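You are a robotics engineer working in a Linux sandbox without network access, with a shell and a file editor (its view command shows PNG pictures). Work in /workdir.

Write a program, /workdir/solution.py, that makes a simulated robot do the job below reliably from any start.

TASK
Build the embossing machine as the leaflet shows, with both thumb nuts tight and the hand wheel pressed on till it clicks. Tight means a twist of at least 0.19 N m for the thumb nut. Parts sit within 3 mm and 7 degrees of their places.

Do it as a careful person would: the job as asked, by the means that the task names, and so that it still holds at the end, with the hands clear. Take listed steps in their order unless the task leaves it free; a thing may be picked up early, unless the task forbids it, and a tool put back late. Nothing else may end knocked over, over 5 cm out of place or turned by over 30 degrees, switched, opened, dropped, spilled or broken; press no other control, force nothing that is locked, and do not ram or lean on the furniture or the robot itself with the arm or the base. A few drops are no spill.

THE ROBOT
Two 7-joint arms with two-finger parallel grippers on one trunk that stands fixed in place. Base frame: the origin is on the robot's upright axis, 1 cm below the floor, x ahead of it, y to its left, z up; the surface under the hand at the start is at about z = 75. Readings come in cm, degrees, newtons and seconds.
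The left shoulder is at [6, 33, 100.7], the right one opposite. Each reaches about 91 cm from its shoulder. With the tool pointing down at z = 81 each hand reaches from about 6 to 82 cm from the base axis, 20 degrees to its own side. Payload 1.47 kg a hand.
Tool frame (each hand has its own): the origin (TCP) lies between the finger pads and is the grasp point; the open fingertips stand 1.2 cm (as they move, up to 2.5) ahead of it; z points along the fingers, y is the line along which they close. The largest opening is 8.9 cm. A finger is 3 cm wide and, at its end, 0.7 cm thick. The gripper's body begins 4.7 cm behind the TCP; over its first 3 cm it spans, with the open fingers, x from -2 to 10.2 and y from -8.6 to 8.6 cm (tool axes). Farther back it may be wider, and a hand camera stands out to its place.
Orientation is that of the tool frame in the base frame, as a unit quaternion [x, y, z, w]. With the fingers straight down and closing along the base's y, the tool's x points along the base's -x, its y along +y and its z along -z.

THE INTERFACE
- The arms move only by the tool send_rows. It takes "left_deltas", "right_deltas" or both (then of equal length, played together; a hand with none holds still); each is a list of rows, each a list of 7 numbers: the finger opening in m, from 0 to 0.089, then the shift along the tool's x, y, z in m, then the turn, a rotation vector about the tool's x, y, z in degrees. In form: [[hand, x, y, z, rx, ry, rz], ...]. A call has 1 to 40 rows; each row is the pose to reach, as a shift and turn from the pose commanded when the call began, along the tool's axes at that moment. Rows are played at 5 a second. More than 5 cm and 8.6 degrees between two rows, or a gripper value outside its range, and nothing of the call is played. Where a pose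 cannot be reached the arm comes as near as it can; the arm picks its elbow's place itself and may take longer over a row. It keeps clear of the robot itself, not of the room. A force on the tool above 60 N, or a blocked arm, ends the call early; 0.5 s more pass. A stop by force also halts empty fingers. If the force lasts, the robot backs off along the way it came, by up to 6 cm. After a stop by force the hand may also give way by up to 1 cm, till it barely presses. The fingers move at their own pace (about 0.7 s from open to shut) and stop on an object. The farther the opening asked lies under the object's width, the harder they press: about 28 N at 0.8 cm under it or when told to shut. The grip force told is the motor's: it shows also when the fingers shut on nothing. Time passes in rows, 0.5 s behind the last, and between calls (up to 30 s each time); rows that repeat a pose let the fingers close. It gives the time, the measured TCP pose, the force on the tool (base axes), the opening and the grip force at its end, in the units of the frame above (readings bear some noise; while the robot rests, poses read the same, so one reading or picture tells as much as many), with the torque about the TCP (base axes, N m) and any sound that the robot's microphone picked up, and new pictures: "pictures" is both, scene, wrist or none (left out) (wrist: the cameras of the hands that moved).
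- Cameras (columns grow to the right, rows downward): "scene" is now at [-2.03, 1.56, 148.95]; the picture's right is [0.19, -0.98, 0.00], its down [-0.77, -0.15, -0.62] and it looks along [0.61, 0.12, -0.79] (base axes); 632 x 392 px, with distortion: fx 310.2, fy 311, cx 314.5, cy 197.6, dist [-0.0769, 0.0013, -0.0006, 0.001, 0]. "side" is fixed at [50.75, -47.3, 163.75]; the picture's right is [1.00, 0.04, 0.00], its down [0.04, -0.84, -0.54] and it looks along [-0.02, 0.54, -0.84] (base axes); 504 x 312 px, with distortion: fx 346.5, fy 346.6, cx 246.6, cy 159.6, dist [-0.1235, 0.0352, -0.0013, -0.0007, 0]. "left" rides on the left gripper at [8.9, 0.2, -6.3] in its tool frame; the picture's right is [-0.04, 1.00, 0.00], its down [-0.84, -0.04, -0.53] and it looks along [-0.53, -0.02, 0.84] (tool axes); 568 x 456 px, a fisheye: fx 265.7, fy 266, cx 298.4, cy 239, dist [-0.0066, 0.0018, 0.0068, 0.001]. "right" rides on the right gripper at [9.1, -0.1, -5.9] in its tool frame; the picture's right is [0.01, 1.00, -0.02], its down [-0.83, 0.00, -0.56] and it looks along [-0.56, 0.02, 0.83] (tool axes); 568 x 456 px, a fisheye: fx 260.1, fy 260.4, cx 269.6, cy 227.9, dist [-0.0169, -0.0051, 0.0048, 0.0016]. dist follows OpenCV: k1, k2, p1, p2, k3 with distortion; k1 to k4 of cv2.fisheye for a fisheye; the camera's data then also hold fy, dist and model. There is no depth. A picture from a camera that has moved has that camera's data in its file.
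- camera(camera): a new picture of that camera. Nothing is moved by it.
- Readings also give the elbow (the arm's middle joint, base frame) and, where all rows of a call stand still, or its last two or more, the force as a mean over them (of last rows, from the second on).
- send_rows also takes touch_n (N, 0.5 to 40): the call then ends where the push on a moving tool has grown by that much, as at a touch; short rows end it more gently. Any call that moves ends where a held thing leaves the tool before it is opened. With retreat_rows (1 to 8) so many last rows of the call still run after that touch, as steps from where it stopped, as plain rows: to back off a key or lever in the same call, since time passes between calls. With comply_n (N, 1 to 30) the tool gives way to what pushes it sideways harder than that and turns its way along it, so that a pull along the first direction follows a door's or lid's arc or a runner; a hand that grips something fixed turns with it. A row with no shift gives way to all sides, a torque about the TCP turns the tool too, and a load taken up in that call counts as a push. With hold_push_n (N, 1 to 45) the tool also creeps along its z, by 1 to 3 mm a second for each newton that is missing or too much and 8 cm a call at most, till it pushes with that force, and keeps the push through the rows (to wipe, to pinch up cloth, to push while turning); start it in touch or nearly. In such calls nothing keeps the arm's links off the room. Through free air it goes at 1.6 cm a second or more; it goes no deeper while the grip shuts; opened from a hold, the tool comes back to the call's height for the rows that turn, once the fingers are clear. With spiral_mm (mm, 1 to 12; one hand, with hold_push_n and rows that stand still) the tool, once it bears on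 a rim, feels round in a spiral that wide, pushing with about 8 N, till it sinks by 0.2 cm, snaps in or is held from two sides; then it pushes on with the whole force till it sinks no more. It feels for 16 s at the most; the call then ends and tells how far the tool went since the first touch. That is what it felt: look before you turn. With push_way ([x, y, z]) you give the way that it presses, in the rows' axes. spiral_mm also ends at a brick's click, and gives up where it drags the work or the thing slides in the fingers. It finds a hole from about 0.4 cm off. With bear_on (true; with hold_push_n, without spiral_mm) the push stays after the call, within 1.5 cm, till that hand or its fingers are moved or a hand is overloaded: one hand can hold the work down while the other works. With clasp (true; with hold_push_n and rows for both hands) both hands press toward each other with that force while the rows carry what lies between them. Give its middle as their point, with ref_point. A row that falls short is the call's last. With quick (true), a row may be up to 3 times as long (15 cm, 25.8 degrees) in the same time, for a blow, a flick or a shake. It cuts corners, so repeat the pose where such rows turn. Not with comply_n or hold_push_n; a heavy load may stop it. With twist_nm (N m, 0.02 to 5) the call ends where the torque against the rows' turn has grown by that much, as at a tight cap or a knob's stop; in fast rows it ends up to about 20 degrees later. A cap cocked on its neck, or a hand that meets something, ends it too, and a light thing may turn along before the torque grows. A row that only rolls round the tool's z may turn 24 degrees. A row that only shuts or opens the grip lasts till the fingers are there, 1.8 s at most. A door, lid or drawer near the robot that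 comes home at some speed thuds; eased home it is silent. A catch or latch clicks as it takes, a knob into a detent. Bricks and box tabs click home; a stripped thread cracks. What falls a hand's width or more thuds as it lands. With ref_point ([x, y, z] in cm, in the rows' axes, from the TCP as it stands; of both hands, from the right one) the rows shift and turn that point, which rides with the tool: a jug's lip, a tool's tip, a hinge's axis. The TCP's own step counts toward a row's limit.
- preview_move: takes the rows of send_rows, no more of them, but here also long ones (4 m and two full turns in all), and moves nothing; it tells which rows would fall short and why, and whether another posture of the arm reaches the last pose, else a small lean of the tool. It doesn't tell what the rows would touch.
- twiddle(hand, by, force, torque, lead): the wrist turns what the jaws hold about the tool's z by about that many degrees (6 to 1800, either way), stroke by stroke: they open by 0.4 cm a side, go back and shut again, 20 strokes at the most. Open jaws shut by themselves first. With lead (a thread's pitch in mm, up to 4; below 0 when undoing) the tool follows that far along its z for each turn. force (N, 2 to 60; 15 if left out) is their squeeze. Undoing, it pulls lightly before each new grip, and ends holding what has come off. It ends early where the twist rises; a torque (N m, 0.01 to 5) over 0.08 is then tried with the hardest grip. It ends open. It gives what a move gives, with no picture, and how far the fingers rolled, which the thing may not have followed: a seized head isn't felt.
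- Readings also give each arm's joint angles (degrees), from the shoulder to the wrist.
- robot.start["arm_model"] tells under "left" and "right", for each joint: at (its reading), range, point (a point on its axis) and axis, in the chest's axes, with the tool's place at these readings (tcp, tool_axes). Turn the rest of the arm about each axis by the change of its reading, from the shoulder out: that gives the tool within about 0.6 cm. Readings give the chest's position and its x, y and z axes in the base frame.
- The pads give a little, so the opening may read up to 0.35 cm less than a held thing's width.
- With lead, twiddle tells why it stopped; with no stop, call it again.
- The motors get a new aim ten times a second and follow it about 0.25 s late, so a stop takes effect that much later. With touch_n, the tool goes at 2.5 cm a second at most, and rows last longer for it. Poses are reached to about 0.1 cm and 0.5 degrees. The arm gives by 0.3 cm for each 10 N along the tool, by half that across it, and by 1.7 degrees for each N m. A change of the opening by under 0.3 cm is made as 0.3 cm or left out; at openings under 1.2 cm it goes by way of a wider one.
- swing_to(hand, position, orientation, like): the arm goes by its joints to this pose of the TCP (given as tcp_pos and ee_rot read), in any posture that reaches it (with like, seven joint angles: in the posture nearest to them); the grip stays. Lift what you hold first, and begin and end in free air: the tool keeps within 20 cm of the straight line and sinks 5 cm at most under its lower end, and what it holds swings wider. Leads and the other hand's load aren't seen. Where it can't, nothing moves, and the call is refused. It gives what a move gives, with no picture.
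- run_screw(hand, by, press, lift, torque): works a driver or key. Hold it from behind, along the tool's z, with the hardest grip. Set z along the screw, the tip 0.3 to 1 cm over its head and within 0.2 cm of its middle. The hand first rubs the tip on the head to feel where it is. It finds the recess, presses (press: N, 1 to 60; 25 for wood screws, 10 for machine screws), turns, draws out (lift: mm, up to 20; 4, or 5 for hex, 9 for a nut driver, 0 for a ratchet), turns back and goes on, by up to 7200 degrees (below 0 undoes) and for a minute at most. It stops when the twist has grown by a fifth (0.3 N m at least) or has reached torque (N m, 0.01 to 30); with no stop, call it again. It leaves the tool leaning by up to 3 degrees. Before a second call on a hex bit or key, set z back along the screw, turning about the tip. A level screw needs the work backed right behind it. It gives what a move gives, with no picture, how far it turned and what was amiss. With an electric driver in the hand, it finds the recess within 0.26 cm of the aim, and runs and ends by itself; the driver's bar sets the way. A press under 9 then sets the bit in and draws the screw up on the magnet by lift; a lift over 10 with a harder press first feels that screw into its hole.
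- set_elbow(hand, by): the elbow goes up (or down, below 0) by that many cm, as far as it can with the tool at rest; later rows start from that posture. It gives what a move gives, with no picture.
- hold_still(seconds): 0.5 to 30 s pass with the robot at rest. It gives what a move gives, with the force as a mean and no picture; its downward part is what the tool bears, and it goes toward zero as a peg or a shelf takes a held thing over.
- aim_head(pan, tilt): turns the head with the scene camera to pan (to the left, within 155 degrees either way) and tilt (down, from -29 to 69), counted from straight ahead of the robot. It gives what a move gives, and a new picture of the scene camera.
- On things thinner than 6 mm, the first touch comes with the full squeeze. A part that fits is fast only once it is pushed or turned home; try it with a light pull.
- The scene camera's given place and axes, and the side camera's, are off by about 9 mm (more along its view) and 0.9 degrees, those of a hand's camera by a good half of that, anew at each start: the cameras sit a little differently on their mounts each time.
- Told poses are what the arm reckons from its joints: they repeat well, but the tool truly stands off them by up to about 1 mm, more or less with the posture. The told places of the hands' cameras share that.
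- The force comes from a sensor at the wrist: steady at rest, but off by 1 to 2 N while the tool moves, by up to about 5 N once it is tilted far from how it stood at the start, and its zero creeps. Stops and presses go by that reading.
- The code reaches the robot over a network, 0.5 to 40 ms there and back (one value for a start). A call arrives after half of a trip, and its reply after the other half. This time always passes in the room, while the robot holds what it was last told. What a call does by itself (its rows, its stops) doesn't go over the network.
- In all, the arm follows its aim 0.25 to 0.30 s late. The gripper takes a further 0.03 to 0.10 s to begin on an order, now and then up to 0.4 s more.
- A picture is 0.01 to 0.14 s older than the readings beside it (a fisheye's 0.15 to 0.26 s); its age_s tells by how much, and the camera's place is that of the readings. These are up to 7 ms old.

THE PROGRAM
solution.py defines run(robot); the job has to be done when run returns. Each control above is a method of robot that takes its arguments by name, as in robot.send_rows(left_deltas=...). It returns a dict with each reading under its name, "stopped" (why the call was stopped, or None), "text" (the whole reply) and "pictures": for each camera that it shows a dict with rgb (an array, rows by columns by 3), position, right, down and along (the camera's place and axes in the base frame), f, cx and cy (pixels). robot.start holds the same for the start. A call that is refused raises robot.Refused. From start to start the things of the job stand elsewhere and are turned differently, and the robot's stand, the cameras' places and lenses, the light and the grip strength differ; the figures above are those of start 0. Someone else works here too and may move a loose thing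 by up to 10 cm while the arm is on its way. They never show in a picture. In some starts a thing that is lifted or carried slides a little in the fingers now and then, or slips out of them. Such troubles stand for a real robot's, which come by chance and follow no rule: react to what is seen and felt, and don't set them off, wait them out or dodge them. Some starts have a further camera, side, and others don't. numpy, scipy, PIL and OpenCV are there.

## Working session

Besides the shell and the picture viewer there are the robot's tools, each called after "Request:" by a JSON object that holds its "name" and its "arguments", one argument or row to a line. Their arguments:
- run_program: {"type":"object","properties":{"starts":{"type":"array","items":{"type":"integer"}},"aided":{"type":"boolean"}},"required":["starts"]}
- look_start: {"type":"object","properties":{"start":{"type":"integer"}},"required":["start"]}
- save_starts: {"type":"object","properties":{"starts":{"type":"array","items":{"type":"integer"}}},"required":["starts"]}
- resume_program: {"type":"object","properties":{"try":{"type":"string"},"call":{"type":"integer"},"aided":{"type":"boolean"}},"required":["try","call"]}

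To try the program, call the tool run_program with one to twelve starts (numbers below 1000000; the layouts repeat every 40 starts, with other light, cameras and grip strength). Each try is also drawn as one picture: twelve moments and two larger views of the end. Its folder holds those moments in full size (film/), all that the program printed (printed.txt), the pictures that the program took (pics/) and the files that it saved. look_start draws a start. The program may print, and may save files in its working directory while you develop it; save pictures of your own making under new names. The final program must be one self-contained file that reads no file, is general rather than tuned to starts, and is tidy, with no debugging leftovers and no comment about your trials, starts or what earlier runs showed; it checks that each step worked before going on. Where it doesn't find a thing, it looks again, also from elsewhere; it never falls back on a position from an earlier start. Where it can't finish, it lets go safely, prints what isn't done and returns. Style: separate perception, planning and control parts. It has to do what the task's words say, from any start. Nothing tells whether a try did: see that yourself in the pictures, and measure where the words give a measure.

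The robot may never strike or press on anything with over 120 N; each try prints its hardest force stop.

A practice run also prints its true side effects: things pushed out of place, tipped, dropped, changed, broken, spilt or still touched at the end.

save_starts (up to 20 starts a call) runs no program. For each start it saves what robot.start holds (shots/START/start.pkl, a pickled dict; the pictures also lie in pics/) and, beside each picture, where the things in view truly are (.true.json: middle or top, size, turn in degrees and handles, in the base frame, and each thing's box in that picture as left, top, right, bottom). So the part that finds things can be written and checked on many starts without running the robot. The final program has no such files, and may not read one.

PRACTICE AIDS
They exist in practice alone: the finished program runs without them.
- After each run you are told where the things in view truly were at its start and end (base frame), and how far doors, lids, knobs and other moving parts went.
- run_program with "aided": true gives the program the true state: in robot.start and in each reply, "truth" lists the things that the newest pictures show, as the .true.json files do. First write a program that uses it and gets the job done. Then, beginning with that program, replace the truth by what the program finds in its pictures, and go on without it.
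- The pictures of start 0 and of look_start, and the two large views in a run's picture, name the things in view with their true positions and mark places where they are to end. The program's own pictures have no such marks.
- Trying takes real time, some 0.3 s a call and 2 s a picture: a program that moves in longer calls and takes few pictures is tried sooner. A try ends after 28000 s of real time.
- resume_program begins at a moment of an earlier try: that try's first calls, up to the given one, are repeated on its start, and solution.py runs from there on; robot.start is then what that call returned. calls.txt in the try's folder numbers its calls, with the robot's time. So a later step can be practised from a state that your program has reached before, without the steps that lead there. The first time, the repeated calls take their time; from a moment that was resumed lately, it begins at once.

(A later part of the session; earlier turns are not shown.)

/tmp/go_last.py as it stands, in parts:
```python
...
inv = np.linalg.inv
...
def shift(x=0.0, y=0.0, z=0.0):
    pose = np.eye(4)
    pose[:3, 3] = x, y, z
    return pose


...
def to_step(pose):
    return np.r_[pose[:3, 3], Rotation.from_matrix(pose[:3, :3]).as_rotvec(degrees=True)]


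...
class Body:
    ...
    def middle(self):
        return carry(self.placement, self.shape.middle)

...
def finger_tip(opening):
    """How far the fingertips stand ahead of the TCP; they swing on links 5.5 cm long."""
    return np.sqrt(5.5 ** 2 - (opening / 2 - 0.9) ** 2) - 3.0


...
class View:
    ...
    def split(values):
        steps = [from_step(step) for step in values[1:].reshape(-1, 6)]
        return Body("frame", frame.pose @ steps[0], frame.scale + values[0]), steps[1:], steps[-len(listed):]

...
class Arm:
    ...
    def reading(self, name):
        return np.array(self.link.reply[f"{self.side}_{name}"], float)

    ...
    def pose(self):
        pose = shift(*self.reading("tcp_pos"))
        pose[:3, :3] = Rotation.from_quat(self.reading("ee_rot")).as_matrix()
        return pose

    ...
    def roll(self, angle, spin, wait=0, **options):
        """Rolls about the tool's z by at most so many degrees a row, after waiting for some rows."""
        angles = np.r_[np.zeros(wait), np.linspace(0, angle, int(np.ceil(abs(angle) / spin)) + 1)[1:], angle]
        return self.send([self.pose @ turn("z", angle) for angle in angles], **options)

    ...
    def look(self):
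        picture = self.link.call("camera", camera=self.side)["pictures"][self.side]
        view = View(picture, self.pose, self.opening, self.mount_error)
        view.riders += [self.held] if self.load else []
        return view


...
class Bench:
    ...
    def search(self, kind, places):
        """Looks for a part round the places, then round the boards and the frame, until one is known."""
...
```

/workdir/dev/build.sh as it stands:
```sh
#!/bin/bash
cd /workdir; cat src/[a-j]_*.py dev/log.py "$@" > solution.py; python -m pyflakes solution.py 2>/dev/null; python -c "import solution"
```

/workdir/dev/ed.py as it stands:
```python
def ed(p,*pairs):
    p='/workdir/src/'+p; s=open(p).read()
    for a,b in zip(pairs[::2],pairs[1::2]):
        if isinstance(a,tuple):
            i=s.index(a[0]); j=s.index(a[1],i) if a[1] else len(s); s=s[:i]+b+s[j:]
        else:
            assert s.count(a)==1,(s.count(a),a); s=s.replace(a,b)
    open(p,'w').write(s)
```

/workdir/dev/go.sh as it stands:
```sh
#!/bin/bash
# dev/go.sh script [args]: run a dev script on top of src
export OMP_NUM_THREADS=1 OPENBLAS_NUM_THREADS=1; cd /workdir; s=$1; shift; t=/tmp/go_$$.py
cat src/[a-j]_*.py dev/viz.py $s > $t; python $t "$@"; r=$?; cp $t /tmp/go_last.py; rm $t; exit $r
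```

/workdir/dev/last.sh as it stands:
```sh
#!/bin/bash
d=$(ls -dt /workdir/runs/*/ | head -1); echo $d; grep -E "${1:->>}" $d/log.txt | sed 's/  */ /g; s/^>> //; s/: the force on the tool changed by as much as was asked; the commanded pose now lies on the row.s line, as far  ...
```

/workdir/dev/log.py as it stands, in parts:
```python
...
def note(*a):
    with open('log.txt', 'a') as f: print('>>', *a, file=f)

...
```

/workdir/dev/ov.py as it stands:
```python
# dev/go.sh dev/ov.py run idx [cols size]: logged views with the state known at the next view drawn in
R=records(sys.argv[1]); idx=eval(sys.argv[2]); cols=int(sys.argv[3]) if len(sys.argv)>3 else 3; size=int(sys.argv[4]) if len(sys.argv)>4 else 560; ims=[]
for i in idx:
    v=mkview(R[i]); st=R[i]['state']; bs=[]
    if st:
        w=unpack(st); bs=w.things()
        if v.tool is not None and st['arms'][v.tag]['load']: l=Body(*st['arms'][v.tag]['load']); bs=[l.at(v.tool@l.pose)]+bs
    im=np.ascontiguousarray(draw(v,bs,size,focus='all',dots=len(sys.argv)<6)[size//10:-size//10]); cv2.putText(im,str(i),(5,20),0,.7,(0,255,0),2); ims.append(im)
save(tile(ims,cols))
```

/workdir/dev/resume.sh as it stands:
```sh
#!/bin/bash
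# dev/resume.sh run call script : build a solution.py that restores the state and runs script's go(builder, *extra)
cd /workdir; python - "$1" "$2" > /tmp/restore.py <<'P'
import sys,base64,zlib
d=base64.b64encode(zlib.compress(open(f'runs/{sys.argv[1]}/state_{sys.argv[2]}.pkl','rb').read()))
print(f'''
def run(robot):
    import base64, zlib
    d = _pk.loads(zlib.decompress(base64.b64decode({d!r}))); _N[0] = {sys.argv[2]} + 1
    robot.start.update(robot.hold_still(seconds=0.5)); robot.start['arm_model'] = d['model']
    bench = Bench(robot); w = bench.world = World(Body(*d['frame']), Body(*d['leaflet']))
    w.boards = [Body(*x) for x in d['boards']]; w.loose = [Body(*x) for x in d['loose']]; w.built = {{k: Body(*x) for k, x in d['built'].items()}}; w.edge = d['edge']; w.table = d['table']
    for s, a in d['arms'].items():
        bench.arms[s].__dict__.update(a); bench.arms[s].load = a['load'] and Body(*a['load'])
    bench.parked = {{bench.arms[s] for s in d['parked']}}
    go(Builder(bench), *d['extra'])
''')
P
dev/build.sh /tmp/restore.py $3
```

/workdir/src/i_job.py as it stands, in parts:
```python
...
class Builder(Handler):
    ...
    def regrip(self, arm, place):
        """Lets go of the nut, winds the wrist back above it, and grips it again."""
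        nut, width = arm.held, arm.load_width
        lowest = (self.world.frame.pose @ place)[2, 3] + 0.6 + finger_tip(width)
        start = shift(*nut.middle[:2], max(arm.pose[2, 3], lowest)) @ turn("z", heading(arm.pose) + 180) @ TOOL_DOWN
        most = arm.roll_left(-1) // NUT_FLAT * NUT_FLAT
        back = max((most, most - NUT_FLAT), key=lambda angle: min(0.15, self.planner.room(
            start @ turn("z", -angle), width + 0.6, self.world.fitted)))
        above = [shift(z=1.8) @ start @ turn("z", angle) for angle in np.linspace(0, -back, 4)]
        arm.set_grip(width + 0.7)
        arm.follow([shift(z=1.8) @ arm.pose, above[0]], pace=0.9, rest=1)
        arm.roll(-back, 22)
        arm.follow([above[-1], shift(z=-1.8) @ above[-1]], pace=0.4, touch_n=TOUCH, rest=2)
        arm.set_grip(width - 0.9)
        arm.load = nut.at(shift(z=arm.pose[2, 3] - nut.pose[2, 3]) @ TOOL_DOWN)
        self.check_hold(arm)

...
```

```bash
cd /workdir && dev/last.sh '>>' 220 | sed 's/\.0\b//g'
```

```text
/workdir/runs/021_start8/
lower (0, 0) [-0.07 0.16 1.06]
lower (0.1, 0) [0.14 0.05 0.65]
[([60.6, 4.1, 85.4], 107, 0), ([57.4, 8.6, 86.2], 160, 0), ([60.5, 4.1, 80.2], -73, 0)]
regrip 3 [([60.6, 4.1, 85.4], 107, 0), ([57.4, 8.6, 86.2], 160, 0), ([60.5, 4.1, 80.2], -73, 0)]
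[-3.3 -1.1 3. ] [-0.09 -0.06 0. ] [0.2 0.08 0.61] False 
[-3.3 0.6 3.9] [-0.12 -0.01 0.02] [0.09 0.07 0.62] False [([60.6, 4.1, 85.4], 107, 0), ([57.5, 8.7, 86.1], 28, 0), ([60.5, 4.1, 80.2], -73, 0)]
[-0.5 2.7 1.7] [-0.06 0.03 0.02] [-0.01 0.08 0.62] False 
[1. 2.7 2.5] [0.18 0.16 0.01] [0.04 0.15 0.6 ] False [([60.6, 4, 85.4], 107, 0), ([57.4, 8.6, 86.1], -104, 0), ([60.5, 4.1, 80.2], -73, 0)]
regrip 3 [([60.7, 4.1, 85.4], 106, 0), ([57.5, 8.7, 86.1], -104, 0), ([60.6, 4.1, 80.2], -74, 0)]
[-0.4 -1.4 3.8] [-0.04 0.11 0.03] [0.06 0.17 0.6 ] False 
[ 0.1 -0.4 2.6] [-0.04 0. 0. ] [0.07 0.18 0.59] False [([60.7, 4.1, 85.4], 106, 0), ([57.5, 8.7, 86.1], 124, 0), ([60.6, 4.1, 80.2], -74, 0)]
[ 0. -0.3 3.5] [-0.08 0.04 0.02] [0.09 0.17 0.59] False 
[0.1 0.1 3.3] [-0.01 0.02 0.02] [0.08 0.14 0.59] False [([60.7, 4.1, 85.4], 106, 0), ([57.5, 8.7, 86], -8, 0), ([60.6, 4.1, 80.2], -74, 0)]
regrip 10 [([60.6, 4, 85.4], 107, 0), ([57.5, 8.6, 86], -8, 0), ([60.5, 4.1, 80.2], -73, 0)]
[-3.7 -3. 9.9] [-0.07 0.17 0.03] [0.17 0.12 0.58] False 
[-3.7 -1.3 9.4] [-0.1 0.09 0.01] [0.07 0.17 0.58] False [([60.7, 4.1, 85.4], 106, 0), ([57.5, 8.7, 86], -139, 0), ([60.6, 4.1, 80.2], -74, 0)]
[-3.2 -1.2 9.2] [-0.17 0.17 -0.01] [0.02 0.21 0.58] False 
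[-3.4 -0.3 10.1] [-0.04 0.21 0.03] [-0. 0.26 0.57] False [([60.7, 4.1, 85.4], 106, 0), ([57.6, 8.7, 86], 89, 0), ([60.6, 4.1, 80.2], -74, 0)]
regrip 10 [([60.7, 4.1, 85.4], 106, 0), ([57.6, 8.7, 86], 90, 0), ([60.6, 4.2, 80.2], -74, 0)]
[-2.9 -3.9 9.9] [-0.12 0.16 0.02] [-0.01 0.29 0.57] False 
[-2.4 -2.3 10. ] [-0.11 -0.08 0.03] [-0.03 0.36 0.57] False [([60.7, 4.2, 85.4], 106, 0), ([57.6, 8.8, 85.9], -42, 0), ([60.6, 4.2, 80.2], -74, 0)]
[-2.2 -1.7 9.9] [-0.13 -0.01 0.02] [-0.04 0.37 0.56] False 
[-2.2 -2. 10.1] [-0.07 -0.04 0. ] [-0.06 0.37 0.56] False [([60.7, 4.2, 85.4], 106, 0), ([57.6, 8.8, 85.9], -174, 0), ([60.6, 4.2, 80.2], -74, 0)]
```

```bash
cd /workdir && PYTHONPATH=dev python - <<'E'
from ed import ed
ed('i_job.py','''        lowest = (self.world.frame.pose @ place)[2, 3] + 0.6 + finger_tip(width)
        start = shift(*nut.middle[:2], max(arm.pose[2, 3], lowest)) @''','''        level = (self.world.frame.pose @ place)[2, 3] + 0.8 + finger_tip(width)
        start = shift(*nut.middle[:2], level) @''')
E
cat > /tmp/e.py <<'E'
def go(B, side, place):
    arm = B.bench.arms[side]
    def tr(): arm.look(); return [(t['centre'], t['yaw'], t['tilt']) for t in _TRUTH[0] if t['name'] in ('embosser frame',)]
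    note(tr())
    for push in (3.0, 10.0, 20.0, 30.0):
        B.regrip(arm, place)
        for tw in (.2, .28, .36, .44):
            z = arm.pose; r = arm.roll(16, 2, wait=4, hold_push_n=push, twist_nm=tw); note(push, tw, to_step(inv(z) @ arm.pose)[[2, 5]], arm.force, arm.reading('ft_torque')[2], bool(r['stopped']), tr())
            if not r['stopped']: break
E
dev/resume.sh 020_start18 409 /tmp/e.py
```

```text
(no output)
```

Request:
{"name": "resume_program", "arguments": {
  "try": "020_start18",
  "call": 474,
  "aided": true
}}

```text
start 18: the program ran to its end; ended at 1129 s after 30 calls; force stops 0; side effects: emb nut1 is still touched; picture: runs/022_start18/film.png
truly, at the start (base frame, cm): long roller middle [54.8, 36.1, 75.8], turned 3.0 degrees; short roller middle [61.3, 37.2, 75.8], turned 2.0 degrees; top bridge middle [69.2, 37.4, 75.8], turned 92.0 degrees; bearing block middle [72.8, -14.6, 74.7], turned -140.0 degrees; bearing block middle [63.5, -16.7, 74.7], turned -157.0 degrees; bearing block middle [67.5, -23.2, 74.7], turned 97.0 degrees; bearing block middle [70.2, -29.3, 74.7], turned -78.0 degrees; feed platform middle [77.1, -10.4, 75.8], turned -23.0 degrees; feed platform middle [81.8, -22.6, 75.8], turned 56.0 degrees; thumb nut middle [71.6, -20.7, 74.5], turned -18.0 degrees; thumb nut middle [75.2, -26.2, 74.5], turned 167.0 degrees; hand wheel middle [68.2, -13.4, 77.0], turned 120.0 degrees; embosser frame middle [72.2, 16.5, 79.1], turned -93.0 degrees; roller board middle [62.4, 37.0, 74.3], turned -87.0 degrees
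truly, at the end (base frame, cm): long roller middle [60.7, 4.7, 77.8], turned -3.0 degrees; short roller middle [60.7, 5.5, 80.7], turned -3.0 degrees; top bridge middle [60.7, 5.2, 84.6], turned -92.0 degrees; bearing block middle [60.9, 10.4, 82.2], turned 89.0 degrees; bearing block middle [60.5, 0.1, 79.2], turned -93.0 degrees; bearing block middle [60.9, 10.4, 79.2], turned 89.0 degrees; bearing block middle [60.5, 0.1, 82.2], turned -93.0 degrees; feed platform middle [77.1, -10.6, 75.8], turned -23.0 degrees; feed platform middle [81.7, -22.9, 75.8], turned 56.0 degrees; thumb nut middle [59.2, 10.8, 84.7], turned -94.0 degrees; thumb nut middle [62.2, -0.3, 84.9], turned 2.0 degrees; hand wheel middle [68.2, -13.8, 76.9], turned 110.0 degrees; embosser frame middle [60.7, 5.3, 79.1], turned -93.0 degrees; fittings board middle [74.0, -16.7, 75.8], turned -60.0 degrees; embosser leaflet middle [94.5, 21.2, 86.4], turned -83.0 degrees; roller board middle [62.4, 36.9, 74.3], turned -88.0 degrees
```

```bash
cd /workdir && dev/last.sh '>>' 220 | sed 's/\.0\b//g'; grep "'twist_nm': 0.36" runs/020_start18/log.txt | sed -E "s/send_rows (left|right) //; s/\{.*\}//; s/ q=.*\] \[/ [/" | cut -c1-130 | head -4
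```

```text
/workdir/runs/022_start18/
[([60.7, 5.3, 79.1], -93, 0)]
3 0.2 [ 0.01 15.91] [-0.7 -0.3 2.6] 0.03 False [([60.7, 5.3, 79.1], -93, 0)]
10 0.2 [ 0.01 15.88] [-4.5 -2.6 9.9] 0.04 False [([60.7, 5.3, 79.1], -93, 0)]
20 0.2 [-0. 15.61] [-9.9 -7.4 20.2] 0.06 False [([60.7, 5.3, 79.1], -93, 0)]
30 0.2 [ 0.02 15.93] [-13.7 -10.3 29.4] 0.02 False [([60.7, 5.3, 79.1], -93, 0)]
#380 t=911.4 n=40  p=[59.24, 10.76, 87.17] F=[0.6, 1.2, 0.1] M=[-0.23, 0.15, -0.08] w=2.52/23.0 ['stopped in row 11 (right hand): 
#387 t=921.5 n=40  p=[59.27, 10.74, 87.12] F=[-1.0, -0.1, 0.2] M=[0.29, -0.27, -0.05] w=2.52/21.8 ['stopped in row 8 (right hand):
#480 t=1100.8 n=40  p=[62.2, -0.23, 86.94] F=[-1.5, -1.8, 10.3] M=[0.09, 0.27, 0.03] w=2.52/22.9 q=[22, 42, 12, 74, -8, 66, -29] 
#487 t=1118.4 n=40  p=[62.17, -0.31, 86.92] F=[-6.8, -6.9, 9.7] M=[-0.01, 0.12, 0.04] w=2.52/22.1 q=[20, 42, 15, 74, -11, 66, -47]
```

```bash
cd /workdir && cat > dev/errs.py <<'E'
import re,sys,numpy as np,glob
np.set_printoptions(precision=2,suppress=True,sign=' ',floatmode='fixed')
v=lambda s:np.array(s.split(),float)
for run in sys.argv[2:]:
    L=[l[3:].strip() for l in open(f'/workdir/runs/{run}/log.txt') if l.startswith('>>')]; tot=np.zeros(6); out=None
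    for l in L+['===== end']:
        b=re.findall(r'\[([^\]]*)\]',l)
        if l.startswith('sight') and len(b)>1: S=v(b[1]); tot=np.zeros(6)
        if l.startswith('load'): tot+=v(b[0]); Lo=v(b[1]) if len(b)>1 else np.full(3,9.); ls=l.split()[1]; ly=l.split('yaw')[-1].split()[0][:5]
        if l.startswith('frame') and len(b)>1: F=v(b[1]); fs=l.split()[1]; fy=l.split('yaw')[-1].split()[0]
        if l.startswith('=====') and out:
            if re.search(sys.argv[1],out): print(out.replace(' 0.',' .').replace('-0.','-.'),'n',n,last)
            out=None
        if 'hover' in l: out=f"{run[9:]} {l[6:].split(' hover')[0][:14]:14} pick{S[:2]} slid{tot[:3]} {ls} load{Lo} {ly} F{F[:2]} {fy} {fs}"; n=0; last=''
        if l.startswith(('lower','slide on')): n+=1; last=l[l.index('('):l.index(')')+1]
E
python dev/errs.py 'feed|nut|short' 020_start19 020_start16 020_start18 020_start9
```

```text
19 short roller   pick[-.05  .04] slid[ .10  .00  .01] .55 load[-.12 -.06 -.02] -2.1 F[ .03 -.04] .2 .7 n 7 (-0.14, 0.14)
19 thumb nut at t pick[-.02 -.02] slid[ .00 -.07 -.06] .48 load[ .15 -.02 -.10] -42.3 F[ .04 -.00] -.5 .87 n 1 (0, 0)
19 thumb nut at t pick[ .03 -.02] slid[ .01 -.01 -.06] .52 load[ .13 -.05 -.03] 27.4 F[ .06 -.02] .3 .85 n 3 (-0.1, 0)
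19 rear feed plat pick[ .05  .02] slid[ .00 -.05  .10] .81 load[ .07 -.07 -.08] .3 F[ .19 -.36] .9 .51 n 13 (0, -0.26)
19 rear feed plat pick[ .05  .02] slid[ .00 -.08  .08] .75 load[ .07 -.05 -.02] -.2 F[ .02 -.30] -.2 .55 n 13 (0, -0.26)
19 front feed pla pick[ .06 -.00] slid[ .01  .08 -.01] .72 load[ .06 -.02 -.00] -.0 F[ .04 -.11] -.2 .62 n 5 (0, -0.12)
16 short roller   pick[-.19 -.12] slid[-.18  .00  .25] .52 load[ .01 -.08 -.14] -2.0 F[-.05 -.01] .2 .79 n 1 (0, 0)
16 thumb nut at t pick[-.05 -.07] slid[ .03  .00 -.10] .46 load[-.08 -.16  .01] 22.3 F[-.09 -.12] -.1 .78 n 1 (0, 0)
16 thumb nut at t pick[-.09 -.06] slid[-.01  .04 -.01] .48 load[-.04 -.05 -.01] 35.9 F[-.05 -.08] -.4 .92 n 1 (0, 0)
16 rear feed plat pick[ .00 -.00] slid[ .05 -.06 -.09] .58 load[-.01 -.13 -.01] -.7 F[ .05 -.01] .2 .56 n 2 (0.1, 0)
16 front feed pla pick[-.03 -.11] slid[ .02  .09  .04] .86 load[ .01 -.07 -.06] .6 F[-.07 -.06] .2 .43 n 1 (0, 0)
18 short roller   pick[-.16 -.00] slid[-.12  .02  .00] .52 load[-.02 -.02  .03] 7.4 F[ .02 -.02] .3 .77 n 3 (-0.1, 0)
18 thumb nut at t pick[-.03 -.08] slid[ .00 -.01 -.05] .57 load[-.10 -.13 -.00] -22.7 F[-.08 -.10] .3 .79 n 1 (0, 0)
18 thumb nut at t pick[-.05  .00] slid[ .10  .04 -.07] .54 load[ .16 -.10  .21] -24.6 F[-.09 -.07] .3 .82 n 8 (-0.14, -0.14)
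9 short roller   pick[-.06 -.15] slid[-.09 -.02  .12] .56 load[-.00 -.10 -.03] -.3 F[-.01 -.14] -.2 .78 n 3 (-0.1, 0)
9 thumb nut at t pick[ .02  .10] slid[ .00 -.06 -.05] .42 load[ .05 -.01  .16] -20.0 F[ .02  .02] -.1 .84 n 1 (0, 0)
9 thumb nut at t pick[-.03  .02] slid[ .08  .07  .07] .51 load[-.06 -.04  .05] -15.7 F[ .03 -.04] .3 .79 n 1 (0, 0)
9 rear feed plat pick[ .05 -.03] slid[-.01  .10 -.02] .77 load[-.08 -.08  .01] -.0 F[-.02  .03] .1 .57 n 1 (0, 0)
9 front feed pla pick[ .01 -.02] slid[ .03 -.01  .01] .73 load[-.01  .06  .10] .6 F[-.03 -.05] -1.0 .58 n 1 (0, 0)
```

```bash
cd /workdir && grep -E '===== rear feed|view [0-9]+|>> frame' runs/020_start19/log.txt | grep -A14 'rear feed platform call' | sed -E 's/^#.*(view [0-9]+).*/\1/; s/  */ /g' | cut -c1-120; v=$(grep -E '===== rear feed|view [0-9]+' runs/020_start19/log.txt | grep -B1 -m1 'rear feed platform hover' | grep -oE 'view [0-9]+' | cut -c6-); dev/go.sh dev/ov.py 020_start19 "[$v]" 1 900
```

```text
>> ===== rear feed platform call 408 cpu 57
view 76
view 77
view 78
view 79
>> frame 0.64 [-0.09 0.06 0. 0. 0. -0.18] true-est [ 0.11 -0.36 -0.04] yaw 0.1 tilt 0
view 80
>> frame 0.51 [-0.08 0. 0. 0. 0. -0.77] true-est [ 0.19 -0.36 -0.04] yaw 0.9 tilt 0
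>> ===== rear feed platform hover call 425 cpu 58
view 81
>> frame 0.63 [ 0.13 -0.01 0. 0. 0. 0.95] true-est [ 0.07 -0.35 -0.04] yaw -0.1 tilt 0
view 82
>> frame 0.55 [ 0.04 -0.05 -0. 0. 0. 0.16] true-est [ 0.02 -0.3 -0.04] yaw -0.2 tilt 0
>> ===== rear feed platform hover call 469 cpu 59
view 83
```

View /workdir/dev/m.png

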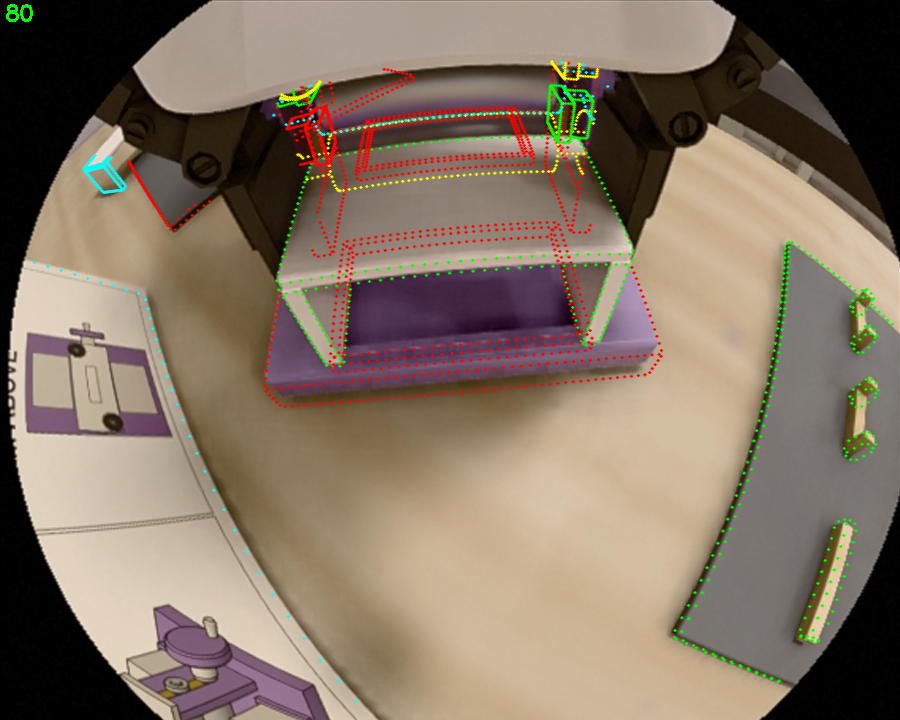

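```bash
cd /workdir && ls && wc -l src/*.py && cat dev/build.sh dev/resume.sh dev/last.sh dev/ed.py dev/log.py
```

```text
dev
pics
runs
shots
solution.py
src
start0
   202 src/a_geometry.py
   135 src/b_shapes.py
   267 src/c_vision.py
   271 src/d_finding.py
   170 src/e_reach.py
   311 src/f_plans.py
   131 src/g_arm.py
   156 src/h_bench.py
   400 src/i_job.py
  2043 total
#!/bin/bash
cd /workdir; cat src/[a-j]_*.py dev/log.py "$@" > solution.py; python -m pyflakes solution.py 2>/dev/null; python -c "import solution"
#!/bin/bash
# dev/resume.sh run call script : build a solution.py that restores the state and runs script's go(builder, *extra)
cd /workdir; python - "$1" "$2" > /tmp/restore.py <<'P'
import sys,base64,zlib
d=base64.b64encode(zlib.compress(open(f'runs/{sys.argv[1]}/state_{sys.argv[2]}.pkl','rb').read()))
print(f'''
def run(robot):
    import base64, zlib
    d = _pk.loads(zlib.decompress(base64.b64decode({d!r}))); _N[0] = {sys.argv[2]} + 1
    robot.start.update(robot.hold_still(seconds=0.5)); robot.start['arm_model'] = d['model']
    bench = Bench(robot); w = bench.world = World(Body(*d['frame']), Body(*d['leaflet']))
    w.boards = [Body(*x) for x in d['boards']]; w.loose = [Body(*x) for x in d['loose']]; w.built = {{k: Body(*x) for k, x in d['built'].items()}}; w.edge = d['edge']; w.table = d['table']
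    for s, a in d['arms'].items():
        bench.arms[s].__dict__.update(a); bench.arms[s].load = a['load'] and Body(*a['load'])
    bench.parked = {{bench.arms[s] for s in d['parked']}}
    go(Builder(bench), *d['extra'])
''')
P
dev/build.sh /tmp/restore.py $3
#!/bin/bash
d=$(ls -dt /workdir/runs/*/ | head -1); echo $d; grep -E "${1:->>}" $d/log.txt | sed 's/  */ /g; s/^>> //; s/: the force on the tool changed by as much as was asked; the commanded pose now lies on the row.s line, as far along as the tool got/ touch/' | cut -c1-${2:-400}
def ed(p,*pairs):
    p='/workdir/src/'+p; s=open(p).read()
    for a,b in zip(pairs[::2],pairs[1::2]):
        if isinstance(a,tuple):
            i=s.index(a[0]); j=s.index(a[1],i) if a[1] else len(s); s=s[:i]+b+s[j:]
        else:
            assert s.count(a)==1,(s.count(a),a); s=s.replace(a,b)
    open(p,'w').write(s)
import pickle as _pk, time as _time
np.set_printoptions(precision=2, suppress=True, linewidth=200)
_VIEWS = []
_init = View.__init__
def _logged(self, picture, tool=None, opening=None, mount_error=None):
    _init(self, picture, tool, opening, mount_error)
    p = dict(picture); p['rgb'] = cv2.imencode('.png', np.asarray(picture['rgb'], np.uint8))[1]
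    self.number = len(_VIEWS); _VIEWS.append(0)
    with open('views.pkl', 'ab') as f: _pk.dump(dict(picture=p, tool=tool, opening=opening, err=mount_error, tag=_TAG[0], truth=_TRUTH[0], state=_state()), f)
View.__init__ = _logged
_TAG = ['']; _TRUTH = [None]; _N = [0]
_call = Link.call
def _lc(self, control, **a):
    _N[0] += 1
    try: r = _call(self, control, **a)
    except Trouble as e:
        with open('log.txt', 'a') as f: f.write(f'#{_N[0]} {e}\n')
        raise
    if 'truth' in r and r.get('pictures'): _TRUTH[0] = r['truth']
    side = a.get('hand') or a.get('camera') or ('left' if 'left_deltas' in a else 'right')
    if control == 'camera': _TAG[0] = side
    with open('log.txt', 'a') as f:
        o = {k: (round(v, 2) if isinstance(v, float) else v) for k, v in a.items() if not k.endswith('deltas') and k not in ('position', 'orientation', 'like', 'hand')}
        f.write(f"#{_N[0]} t={r.get('time')} {control} {side} n={len(a.get(side + '_deltas', []))} {o} ")
        if side + '_tcp_pos' in r and control != 'camera':
            f.write(f"p={r[side + '_tcp_pos']} F={r.get(side + '_mean force', r[side + '_contact_force'])} M={r[side + '_ft_torque']} w={r[side + '_grip_width']}/{r[side + '_grip_force']} q={[round(q) for q in r[side + '_joint angles']]}")
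        if control == 'camera': f.write(f'view {len(_VIEWS)}')
        extra = [l for l in r['text'].split('\n') if not l.startswith(('left_', 'right_', 'chest', 'head pan', 'time', 'left joints', 'right joints', 'pictures'))]
        f.write(f" {extra if extra else ''}\n")
    return r
Link.call = _lc
def note(*a):
    with open('log.txt', 'a') as f: print('>>', *a, file=f)

_B = [None]; _binit = Bench.__init__
def _bi(self, robot): _binit(self, robot); _B[0] = self
Bench.__init__ = _bi
def _state():
    B = _B[0]; b = lambda x: x and (x.kind, x.pose, x.scale)
    if not B or not B.world: return None
    w = B.world
    return dict(frame=b(w.frame), leaflet=b(w.leaflet), boards=[b(x) for x in w.boards], loose=[b(x) for x in w.loose], built={k: b(x) for k, x in w.built.items()}, edge=w.edge, table=w.table,
                arms={s: dict(mount_error=a.mount_error, grip=a.grip, load=b(a.load), load_width=getattr(a, 'load_width', 0)) for s, a in B.arms.items()}, parked=[a.side for a in B.parked], model=B.link.robot.start['arm_model'])
def checkpoint(builder, name, *extra):
    note('=====', name, 'call', _N[0], 'cpu', round(_time.process_time()))
    with open(f'state_{_N[0]}.pkl', 'wb') as f: _pk.dump(dict(_state(), extra=extra, name=name), f)
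_NM = {'platform': 'feed platform', 'bridge': 'top bridge', 'wheel': 'hand wheel', 'nut': 'thumb nut', 'block': 'bearing block', 'frame': 'embosser frame'}
def off_truth(b):
    T = [t for t in _TRUTH[0] or [] if t['name'] == _NM.get(b.kind, b.kind)]
    if not T: return ''
    t = min(T, key=lambda t: norm(b.middle - t['centre']))
    return f"true-est {(np.array(t['centre']) - b.middle) @ _B[0].world.frame.pose[:3, :3]} yaw {wrap(t['yaw'] - heading(b.pose), 90):.1f} tilt {t['tilt']}"
```

```bash
cd /workdir && cat src/i_job.py
```

```text
# =====================================================================================================
# Control: taking parts and putting them down
# =====================================================================================================

TOUCH, PUSH = 4.0, 6.0


class Handler:
    """Takes loose parts, puts them down, and slides the frame."""

    def __init__(self, bench):
        self.bench, self.world = bench, bench.world
        self.planner = Planner(self.world, {side: arm.reach for side, arm in bench.arms.items()})
        self.last_seen = []

    def sight_frame(self, views):
        """Fits the frame to the views anew. Returns whether they show it near its known place."""
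        frame, support = refit_frame(self.world, views, self.world.frame.pose)
        note('frame', round(support, 2), to_step(inv(self.world.frame.pose) @ frame.pose), off_truth(frame))
        if support > FRAME_SEEN:
            self.world.frame = frame
        return support > FRAME_SEEN

    def find_frame(self, arm):
        world = self.world
        frame, support = find_moved_frame(world, self.bench.views_of(arm, world.frame.middle, (24, 24), 25, 14.0))
        note('frame wide', round(support, 2), to_step(inv(world.frame.pose) @ frame.pose), off_truth(frame))
        if support < 0.8 * FRAME_SEEN:
            raise Trouble("the frame is not to be seen")
        world.frame = frame

    def sight(self, arm, part, views):
        """The part as the views show it. One that is no longer there is looked for later."""
        world = self.world
        if part is world.frame:
            if not self.sight_frame(views):
                self.find_frame(arm)
            if gap(part.pose, world.frame.pose)[0] > 1:
                raise Trouble("the frame has been moved")
            return world.frame
        world.loose.remove(part)
        seen, merit = refit_part(part, views, world.things())
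        latest = best_fit([seen], views[-1:], LEVEL, (2,), world.things())[1]
        note('sight', part.kind, round(merit, 2), round(latest, 2), to_step(inv(part.pose) @ seen.pose), off_truth(seen))
        if merit < 0.8 * PART_SEEN or latest < 0.3 * PART_SEEN:
            self.last_seen = [part.middle]
            raise Trouble(f"the {part.kind} is not where it was")
        world.loose.append(seen)
        return seen

    def inspect(self, arm, part):
        """The part seen from close by, and the views of it."""
        arm.grip = WIDE_OPEN
        views = self.bench.views_of(arm, part.middle, [14 + part.radius] * 2, 25)
        return self.sight(arm, part, views), views

    def close_on(self, arm, part, plan, views):
        """Brings the open fingers round the part and shuts them. Returns the part as last seen."""
        tool = part.pose @ plan.grasp.hold
        arm.grip = plan.opening
        self.bench.go(arm, [backed_off(tool, part), tool])
        part = self.sight(arm, part, views + [arm.look()])
        tool = part.pose @ plan.grasp.hold
        if gap(arm.pose, backed_off(tool, part))[0] > 2:
            self.bench.go(arm, [backed_off(tool, part), tool])
        if not arm.follow([backed_off(tool, part), tool @ shift(z=-0.3)], pace=0.4, touch_n=TOUCH, rest=2)["stopped"]:
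            arm.move(tool, pace=0.15, touch_n=TOUCH, rest=2)
        if gap(arm.pose, tool)[0] > 0.3:
            arm.move(backed_off(arm.pose, part), pace=1.0)
            raise Trouble(f"the fingers met something on their way to the {part.kind}")
        arm.set_grip(plan.grasp.width - 0.9)
        if not -0.5 < arm.opening - plan.grasp.width < 0.3:
            self.let_go(arm, part, plan.opening)
            raise Trouble(f"the fingers missed the {part.kind}")
        return part

    def pick(self, part, plan, views):
        arm = self.bench.arms[plan.side]
        part = self.close_on(arm, part, plan, views)
        self.world.loose.remove(part)
        self.last_seen = [part.middle]
        arm.load, arm.load_width = part.at(inv(plan.grasp.hold)), arm.opening
        arm.follow([pose @ inv(part.pose) @ arm.pose for pose in way_out(part)], pace=0.5, rest=1)
        self.check_hold(arm)
        return arm

    def check_hold(self, arm):
        if arm.opening < arm.load_width - 0.4:
            kind, arm.load = arm.load.kind, None
            self.last_seen = [arm.pose[:3, 3]] + self.last_seen
            raise Trouble(f"the {kind} slipped out of the fingers")

    def sight_load(self, arm):
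        """Sees how the part sits in the fingers, and returns the view."""
        self.check_hold(arm)
        view = arm.look()
        load, support = refit_load(arm.load, [view], self.world.things())
        note('load', round(support, 2), to_step(inv(arm.load.pose) @ load.pose), off_truth(load.at(arm.pose @ load.pose)))
        if support > 0.25:
            arm.load = load
        return view

    def let_go(self, arm, part, opening=None):
        arm.set_grip(opening or arm.opening + 0.8)
        arm.load = None
        arm.move(backed_off(arm.pose, part), pace=0.7, rest=1)

    def put_down(self, arm, goal):
        tool = goal @ inv(arm.load.pose)
        self.bench.go(arm, [shift(z=2.0) @ tool, tool])
        self.sight_load(arm)
        tool = goal @ inv(arm.load.pose)
        arm.follow([shift(z=1.0) @ tool, shift(z=-0.8) @ tool], pace=0.15, touch_n=TOUCH)
        part = arm.load.at(come_to_rest(arm.load.at(goal)))
        self.world.loose.append(part)
        self.let_go(arm, part)

    def free_hands(self):
        """Puts down what the hands still hold."""
        for arm in self.bench.arms.values():
            if arm.load:
                self.check_hold(arm)
                goal = self.planner.aside(arm.side, arm.held, inv(arm.load.pose), arm.load_width)
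                if goal is None:
                    raise Trouble(f"there is no room to put the {arm.load.kind} down")
                self.put_down(arm, goal)

    def fetch(self, seat):
        """Takes a part for the seat in a grasp in which it can go in. Returns the arm, and the part's place."""
        bench, planner = self.bench, self.planner
        for _ in range(5):
            bench.search(seat.kind, self.last_seen)
            plans = [(part, planner.to_seat(part, seat, 5)) for part in self.world.loose if part.kind == seat.kind]
            part, plan = min(plans, key=lambda pair: pair[1].cost if pair[1] else 100 + tilt(pair[0].pose) - 50 * planner.can_take(pair[0]))
            part, views = self.inspect(bench.arms[plan.side] if plan else bench.nearest_arm(part.middle), part)
            if plan := planner.to_seat(part, seat):
                return self.pick(part, plan, views), seat.poses[plan.goal]
            move = None
            if planner.can_take(part):
                move = planner.to_better_place(part, seat)
            elif other := planner.in_the_way(part):
                shunned, (part, views) = part.middle, self.inspect(bench.nearest_arm(other.middle), other)
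                move = planner.to_spots(part, planner.free_spots(part, shunned))
            if not move:
                break
            self.put_down(self.pick(part, move[0], views), move[1])
        raise Trouble(f"there is no way to take the {seat.name} to its place")

    def slide_frame(self, goal):
        world, plan = self.world, self.planner.frame_slide(goal)
        if plan:
            arm = self.bench.arms[plan.side]
            frame = self.close_on(arm, world.frame, plan, [])
            hold = inv(frame.pose) @ arm.pose
            relief = shift(z=0.1 * (norm(hold[:2, 3]) < 3))
            arm.follow([relief @ between(frame.pose, goal, share) @ hold for share in np.linspace(0, 1, 11)] + [goal @ hold],
                       pace=0.6, spin=2.5, rest=2)
            reached = arm.pose @ inv(hold)
            world.frame = frame.at(shift(*reached[:2, 3], world.table) @ turn("z", heading(reached)))
            self.let_go(arm, frame, plan.opening)
            if not self.sight_frame(self.bench.views_of(arm, world.frame.middle, [20], 30)):
                self.find_frame(arm)


# =====================================================================================================
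# Control: fitting the parts
# =====================================================================================================

SNUG, TIGHT, HOLD_DOWN = 0.12, 0.36, 10.0
HARDEST_PRESS = 50.0
NUDGES = ((0, 0), (0.1, 0), (-0.1, 0), (0, 0.12), (0, -0.12), (0.14, 0.14), (-0.14, 0.14), (-0.14, -0.14), (0.14, -0.14),
          (0.24, 0), (-0.24, 0), (0, 0.26), (0, -0.26))


class Builder(Handler):
    """Fits the parts, one after the other."""

    def __init__(self, bench):
        super().__init__(bench)
        self.seats = leaflet_seats(self.world.scale)

    @property
    def open_seats(self):
        return [seat for seat in self.seats if seat.name not in self.world.built]

    def station_frame(self, seat):
        """Slides the frame to where the arms reach the seat; up to the last nut one place serves for all."""
        count = max(1, sum(other.kind not in ("platform", "wheel") for other in self.open_seats))
        due, later = self.open_seats[:count], self.open_seats[count:]
        if seat.kind in ("long roller", "wheel") or self.planner.station_cost(self.world.frame.pose[None], [seat])[0] > 2.0:
            goal = self.planner.station(due, later)
            if goal is not None:
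                self.slide_frame(goal)

    def tool_for(self, arm, place, offset=(0, 0, 0)):
        """The tool's pose that brings its load to a place in the frame."""
        return self.world.frame.pose @ shift(*offset) @ place @ inv(arm.load.pose)

    def shortfall(self, arm, place):
        """Where the held part is against its place, in the frame's axes."""
        return (inv(self.world.frame.pose) @ arm.held.pose)[:3, 3] - place[:3, 3]

    def line_up(self, arm, seat, place):
        """Carries the part to the start of its way in, and corrects its pose by the hand's camera."""
        searched = False
        for looks in range(8):
            hover = self.tool_for(arm, place, seat.way[0])
            distance, angle = gap(arm.pose, hover)
            if distance > 7 or angle > 25 or not looks:
                self.bench.go(arm, [arm.reach.raised(hover, 2.5), hover, self.tool_for(arm, place)])
            else:
                arm.move(hover, pace=1.0, rest=2)
                if distance < 0.1 + 0.03 * looks and angle < 1.2 + 0.2 * looks:
                    return
            if not self.sight_frame([self.sight_load(arm)]) and not searched:
                searched = True
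                self.find_frame(arm)
        raise Trouble(f"the {seat.name} can't be lined up")

    def lower(self, arm, seat, place):
        """Lowers the part until it bears; where it catches on the way, tries again a little aside."""
        way = np.vstack([seat.way, (0, 0, -0.5)])
        height, leeway = way[0, 2], self.world.scale * (1.0 if seat.kind == "nut" else 0.33)
        for x, y in NUDGES:
            if x or y:
                arm.move(shift(z=0.4) @ arm.pose, pace=0.3, rest=1)
                height = self.shortfall(arm, place)[2]
            here = [np.interp(-height, -way[:, 2], column) for column in way.T]
            offsets = np.vstack([here, way[way[:, 2] < height]]) + (x, y, 0)
            arm.move(self.tool_for(arm, place, offsets[0]), pace=0.2, rest=2)
            arm.follow([self.tool_for(arm, place, offset) for offset in offsets[1:]], pace=0.18, touch_n=PUSH, rest=1)
            note('lower', (x, y), self.shortfall(arm, place))
            self.check_hold(arm)
            if self.shortfall(arm, place)[2] < leeway:
                return True
        self.withdraw(arm, seat, place)
        return False

    def withdraw(self, arm, seat, place):
        """Draws a part that did not go in straight back."""
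        outward = np.eye(3)[seat.way[0].argmax()]
        distance = (seat.way[0] - self.shortfall(arm, place)) @ outward
        arm.move(shift(*self.world.frame.pose[:3, :3] @ outward * distance) @ arm.pose, pace=0.4, rest=1)

    # ----- the thumb nuts

    def regrip(self, arm, place):
        """Lets go of the nut, winds the wrist back above it, and grips it again."""
        nut, width = arm.held, arm.load_width
        level = (self.world.frame.pose @ place)[2, 3] + 0.8 + finger_tip(width)
        start = shift(*nut.middle[:2], level) @ turn("z", heading(arm.pose) + 180) @ TOOL_DOWN
        most = arm.roll_left(-1) // NUT_FLAT * NUT_FLAT
        back = max((most, most - NUT_FLAT), key=lambda angle: min(0.15, self.planner.room(
            start @ turn("z", -angle), width + 0.6, self.world.fitted)))
        above = [shift(z=1.8) @ start @ turn("z", angle) for angle in np.linspace(0, -back, 4)]
        arm.set_grip(width + 0.7)
        arm.follow([shift(z=1.8) @ arm.pose, above[0]], pace=0.9, rest=1)
        arm.roll(-back, 22)
        arm.follow([above[-1], shift(z=-1.8) @ above[-1]], pace=0.4, touch_n=TOUCH, rest=2)
        arm.set_grip(width - 0.9)
        arm.load = nut.at(shift(z=arm.pose[2, 3] - nut.pose[2, 3]) @ TOOL_DOWN)
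        self.check_hold(arm)

    def run_down(self, arm, place):
        """Turns the nut down its stud, stroke by stroke. Returns whether it came to bear on the bridge."""
        first = self.shortfall(arm, place)[2]
        for stroke in range(20):
            if arm.roll_left(1) < 60 or norm(arm.load.middle[:2]) > 0.2 or tilt(arm.load.pose) > 3:
                self.regrip(arm, place)
            stopped = arm.roll(min(arm.roll_left(1), 300), 18, hold_push_n=3.0, twist_nm=SNUG)["stopped"]
            height = self.shortfall(arm, place)[2]
            note('stroke', self.shortfall(arm, place), arm.joints[[2, 6]], arm.opening, bool(stopped))
            self.check_hold(arm)
            if height < (0.3 if stopped else -0.25):
                return True
            if stroke > 3 and height > first - 0.1:
                break
        return False

    def tighten(self, arm, place):
        """Turns the nut until it twice stops the wrist, pressing down so that the frame does not turn along."""
        stops = 0
        for _ in range(8):
            self.regrip(arm, place)
            start = arm.pose
            stopped = arm.roll(70, 2, wait=4, hold_push_n=HOLD_DOWN, twist_nm=TIGHT)["stopped"] or ""
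            note('tighten', to_step(inv(start) @ arm.pose), arm.twist(2), self.shortfall(arm, place), arm.force, arm.opening, stopped[25:45])
            stops += "torque" in stopped and start[2, 3] - arm.pose[2, 3] < 0.45
            if stops == 2:
                return True
        return False

    # ----- the hand wheel

    def slide_on(self, arm, seat, place):
        """Slides the wheel onto its shaft as far as its catch."""
        for y, z in NUDGES:
            depth = min(self.shortfall(arm, place)[0] + 0.4, seat.way[0, 0])
            arm.move(self.tool_for(arm, place, (depth, y, z)), pace=0.2, rest=2)
            arm.move(self.tool_for(arm, place, (-0.6, y, z)), pace=0.1, touch_n=PUSH, rest=1)
            note('slide on', (y, z), self.shortfall(arm, place))
            self.check_hold(arm)
            if self.shortfall(arm, place)[0] < 0.8:
                return True
        return False

    def squeeze(self, arm, brace):
        """Presses both hands toward each other along the shaft until the wheel clicks, and eases off again."""
        def step(distance):
            link.call("send_rows", **{
                f"{hand.side}_deltas": hand.rows([shift(*sense * share * distance * along) @ hand.pose for share in (0.5, 1, 1, 1)])
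                for hand, sense in ((arm, -1), (brace, 1))})

        link, along, steps = self.bench.link, self.world.frame.pose[:3, 0], 0
        idle = arm.force @ along
        while not link.clicked and steps < 25 and arm.force @ along - idle < HARDEST_PRESS:
            step(0.1)
            steps += 1
            note('squeeze', arm.force @ self.world.frame.pose[:3, :3], carry(inv(self.world.frame.pose), [arm.held.pose[:3, 3], brace.pose[:3, 3]]).ravel(), link.reply.get("heard"))
        for _ in range(steps):
            if arm.force @ along - idle > 2.0:
                step(-0.1)
        return link.clicked

    def press_on(self, arm, seat, place):
        """Presses the wheel onto the lower roller's shaft, while the other hand backs the shaft's far end."""
        bench, brace, scale = self.bench, self.bench.other(arm), self.world.scale
        clear, close = (self.world.frame.pose @ bracing(scale, distance) for distance in (1.5, 0.15))
        brace.grip = SHUT
        bench.parked.discard(brace)
        bench.travel(brace, [clear, close])
        brace.move(close, pace=0.15, touch_n=3.0, rest=1)
        bench.link.clicked = False
        clicked = self.slide_on(arm, seat, place) and self.squeeze(arm, brace)
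        brace.move(clear @ inv(close) @ brace.pose, pace=0.5)
        if not clicked:
            self.withdraw(arm, seat, place)
        return clicked

    # ----- one step of the leaflet

    def insert(self, arm, seat, place):
        if seat.kind == "wheel":
            return self.press_on(arm, seat, place)
        return self.lower(arm, seat, place)

    def confirm(self, arm, seat, part):
        """Sees that the part sits in its seat, now that the hand has let go."""
        world, views = self.world, [arm.look()]
        world.built[seat.name] = part
        self.sight_frame(views)
        part = world.fitted[-1]
        seen, merit = refine(part, views, [.2, .2, .2, 3, 3, 3], screens=[world.frame] + world.fitted[:-1])
        note('check', round(merit, 2), to_step(inv(part.pose) @ seen.pose), off_truth(part))

    def fit(self, seat):
        self.free_hands()
        self.station_frame(seat)
        arm, place = self.fetch(seat)
        for _ in range(2):
            self.line_up(arm, seat, place)
            checkpoint(self, seat.name + ' hover', arm.side, place)
            if self.insert(arm, seat, place):
                break
        else:
            raise Trouble(f"the {seat.name} does not go in")
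        done = seat.kind != "nut" or self.run_down(arm, place) and self.tighten(arm, place)
        part = arm.held
        self.let_go(arm, part)
        if not done:
            self.world.loose.append(part)
            raise Trouble(f"the {seat.name} does not tighten")
        if seat.kind == "nut":
            place = shift(*place[:3, 3]) @ turn("z", heading(inv(self.world.frame.pose) @ part.pose))
        self.confirm(arm, seat, part.at(place))

    def build(self):
        for seat in self.open_seats:
            for _ in range(5):
                if seat.name not in self.world.built:
                    try:
                        checkpoint(self, seat.name)
                        self.fit(seat)
                    except Trouble as trouble:
                        note('TROUBLE', trouble)
                        print(f"{seat.name}: {trouble}")
            if seat.name not in self.world.built:
                return


def run(robot):
    bench = Bench(robot)
    bench.survey()
    builder = Builder(bench)
    checkpoint(builder, 'surveyed')
    builder.build()
    builder.free_hands()
    for arm in bench.arms.values():
        bench.park(arm)
    print("Not done:", [seat.name for seat in builder.open_seats])
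```

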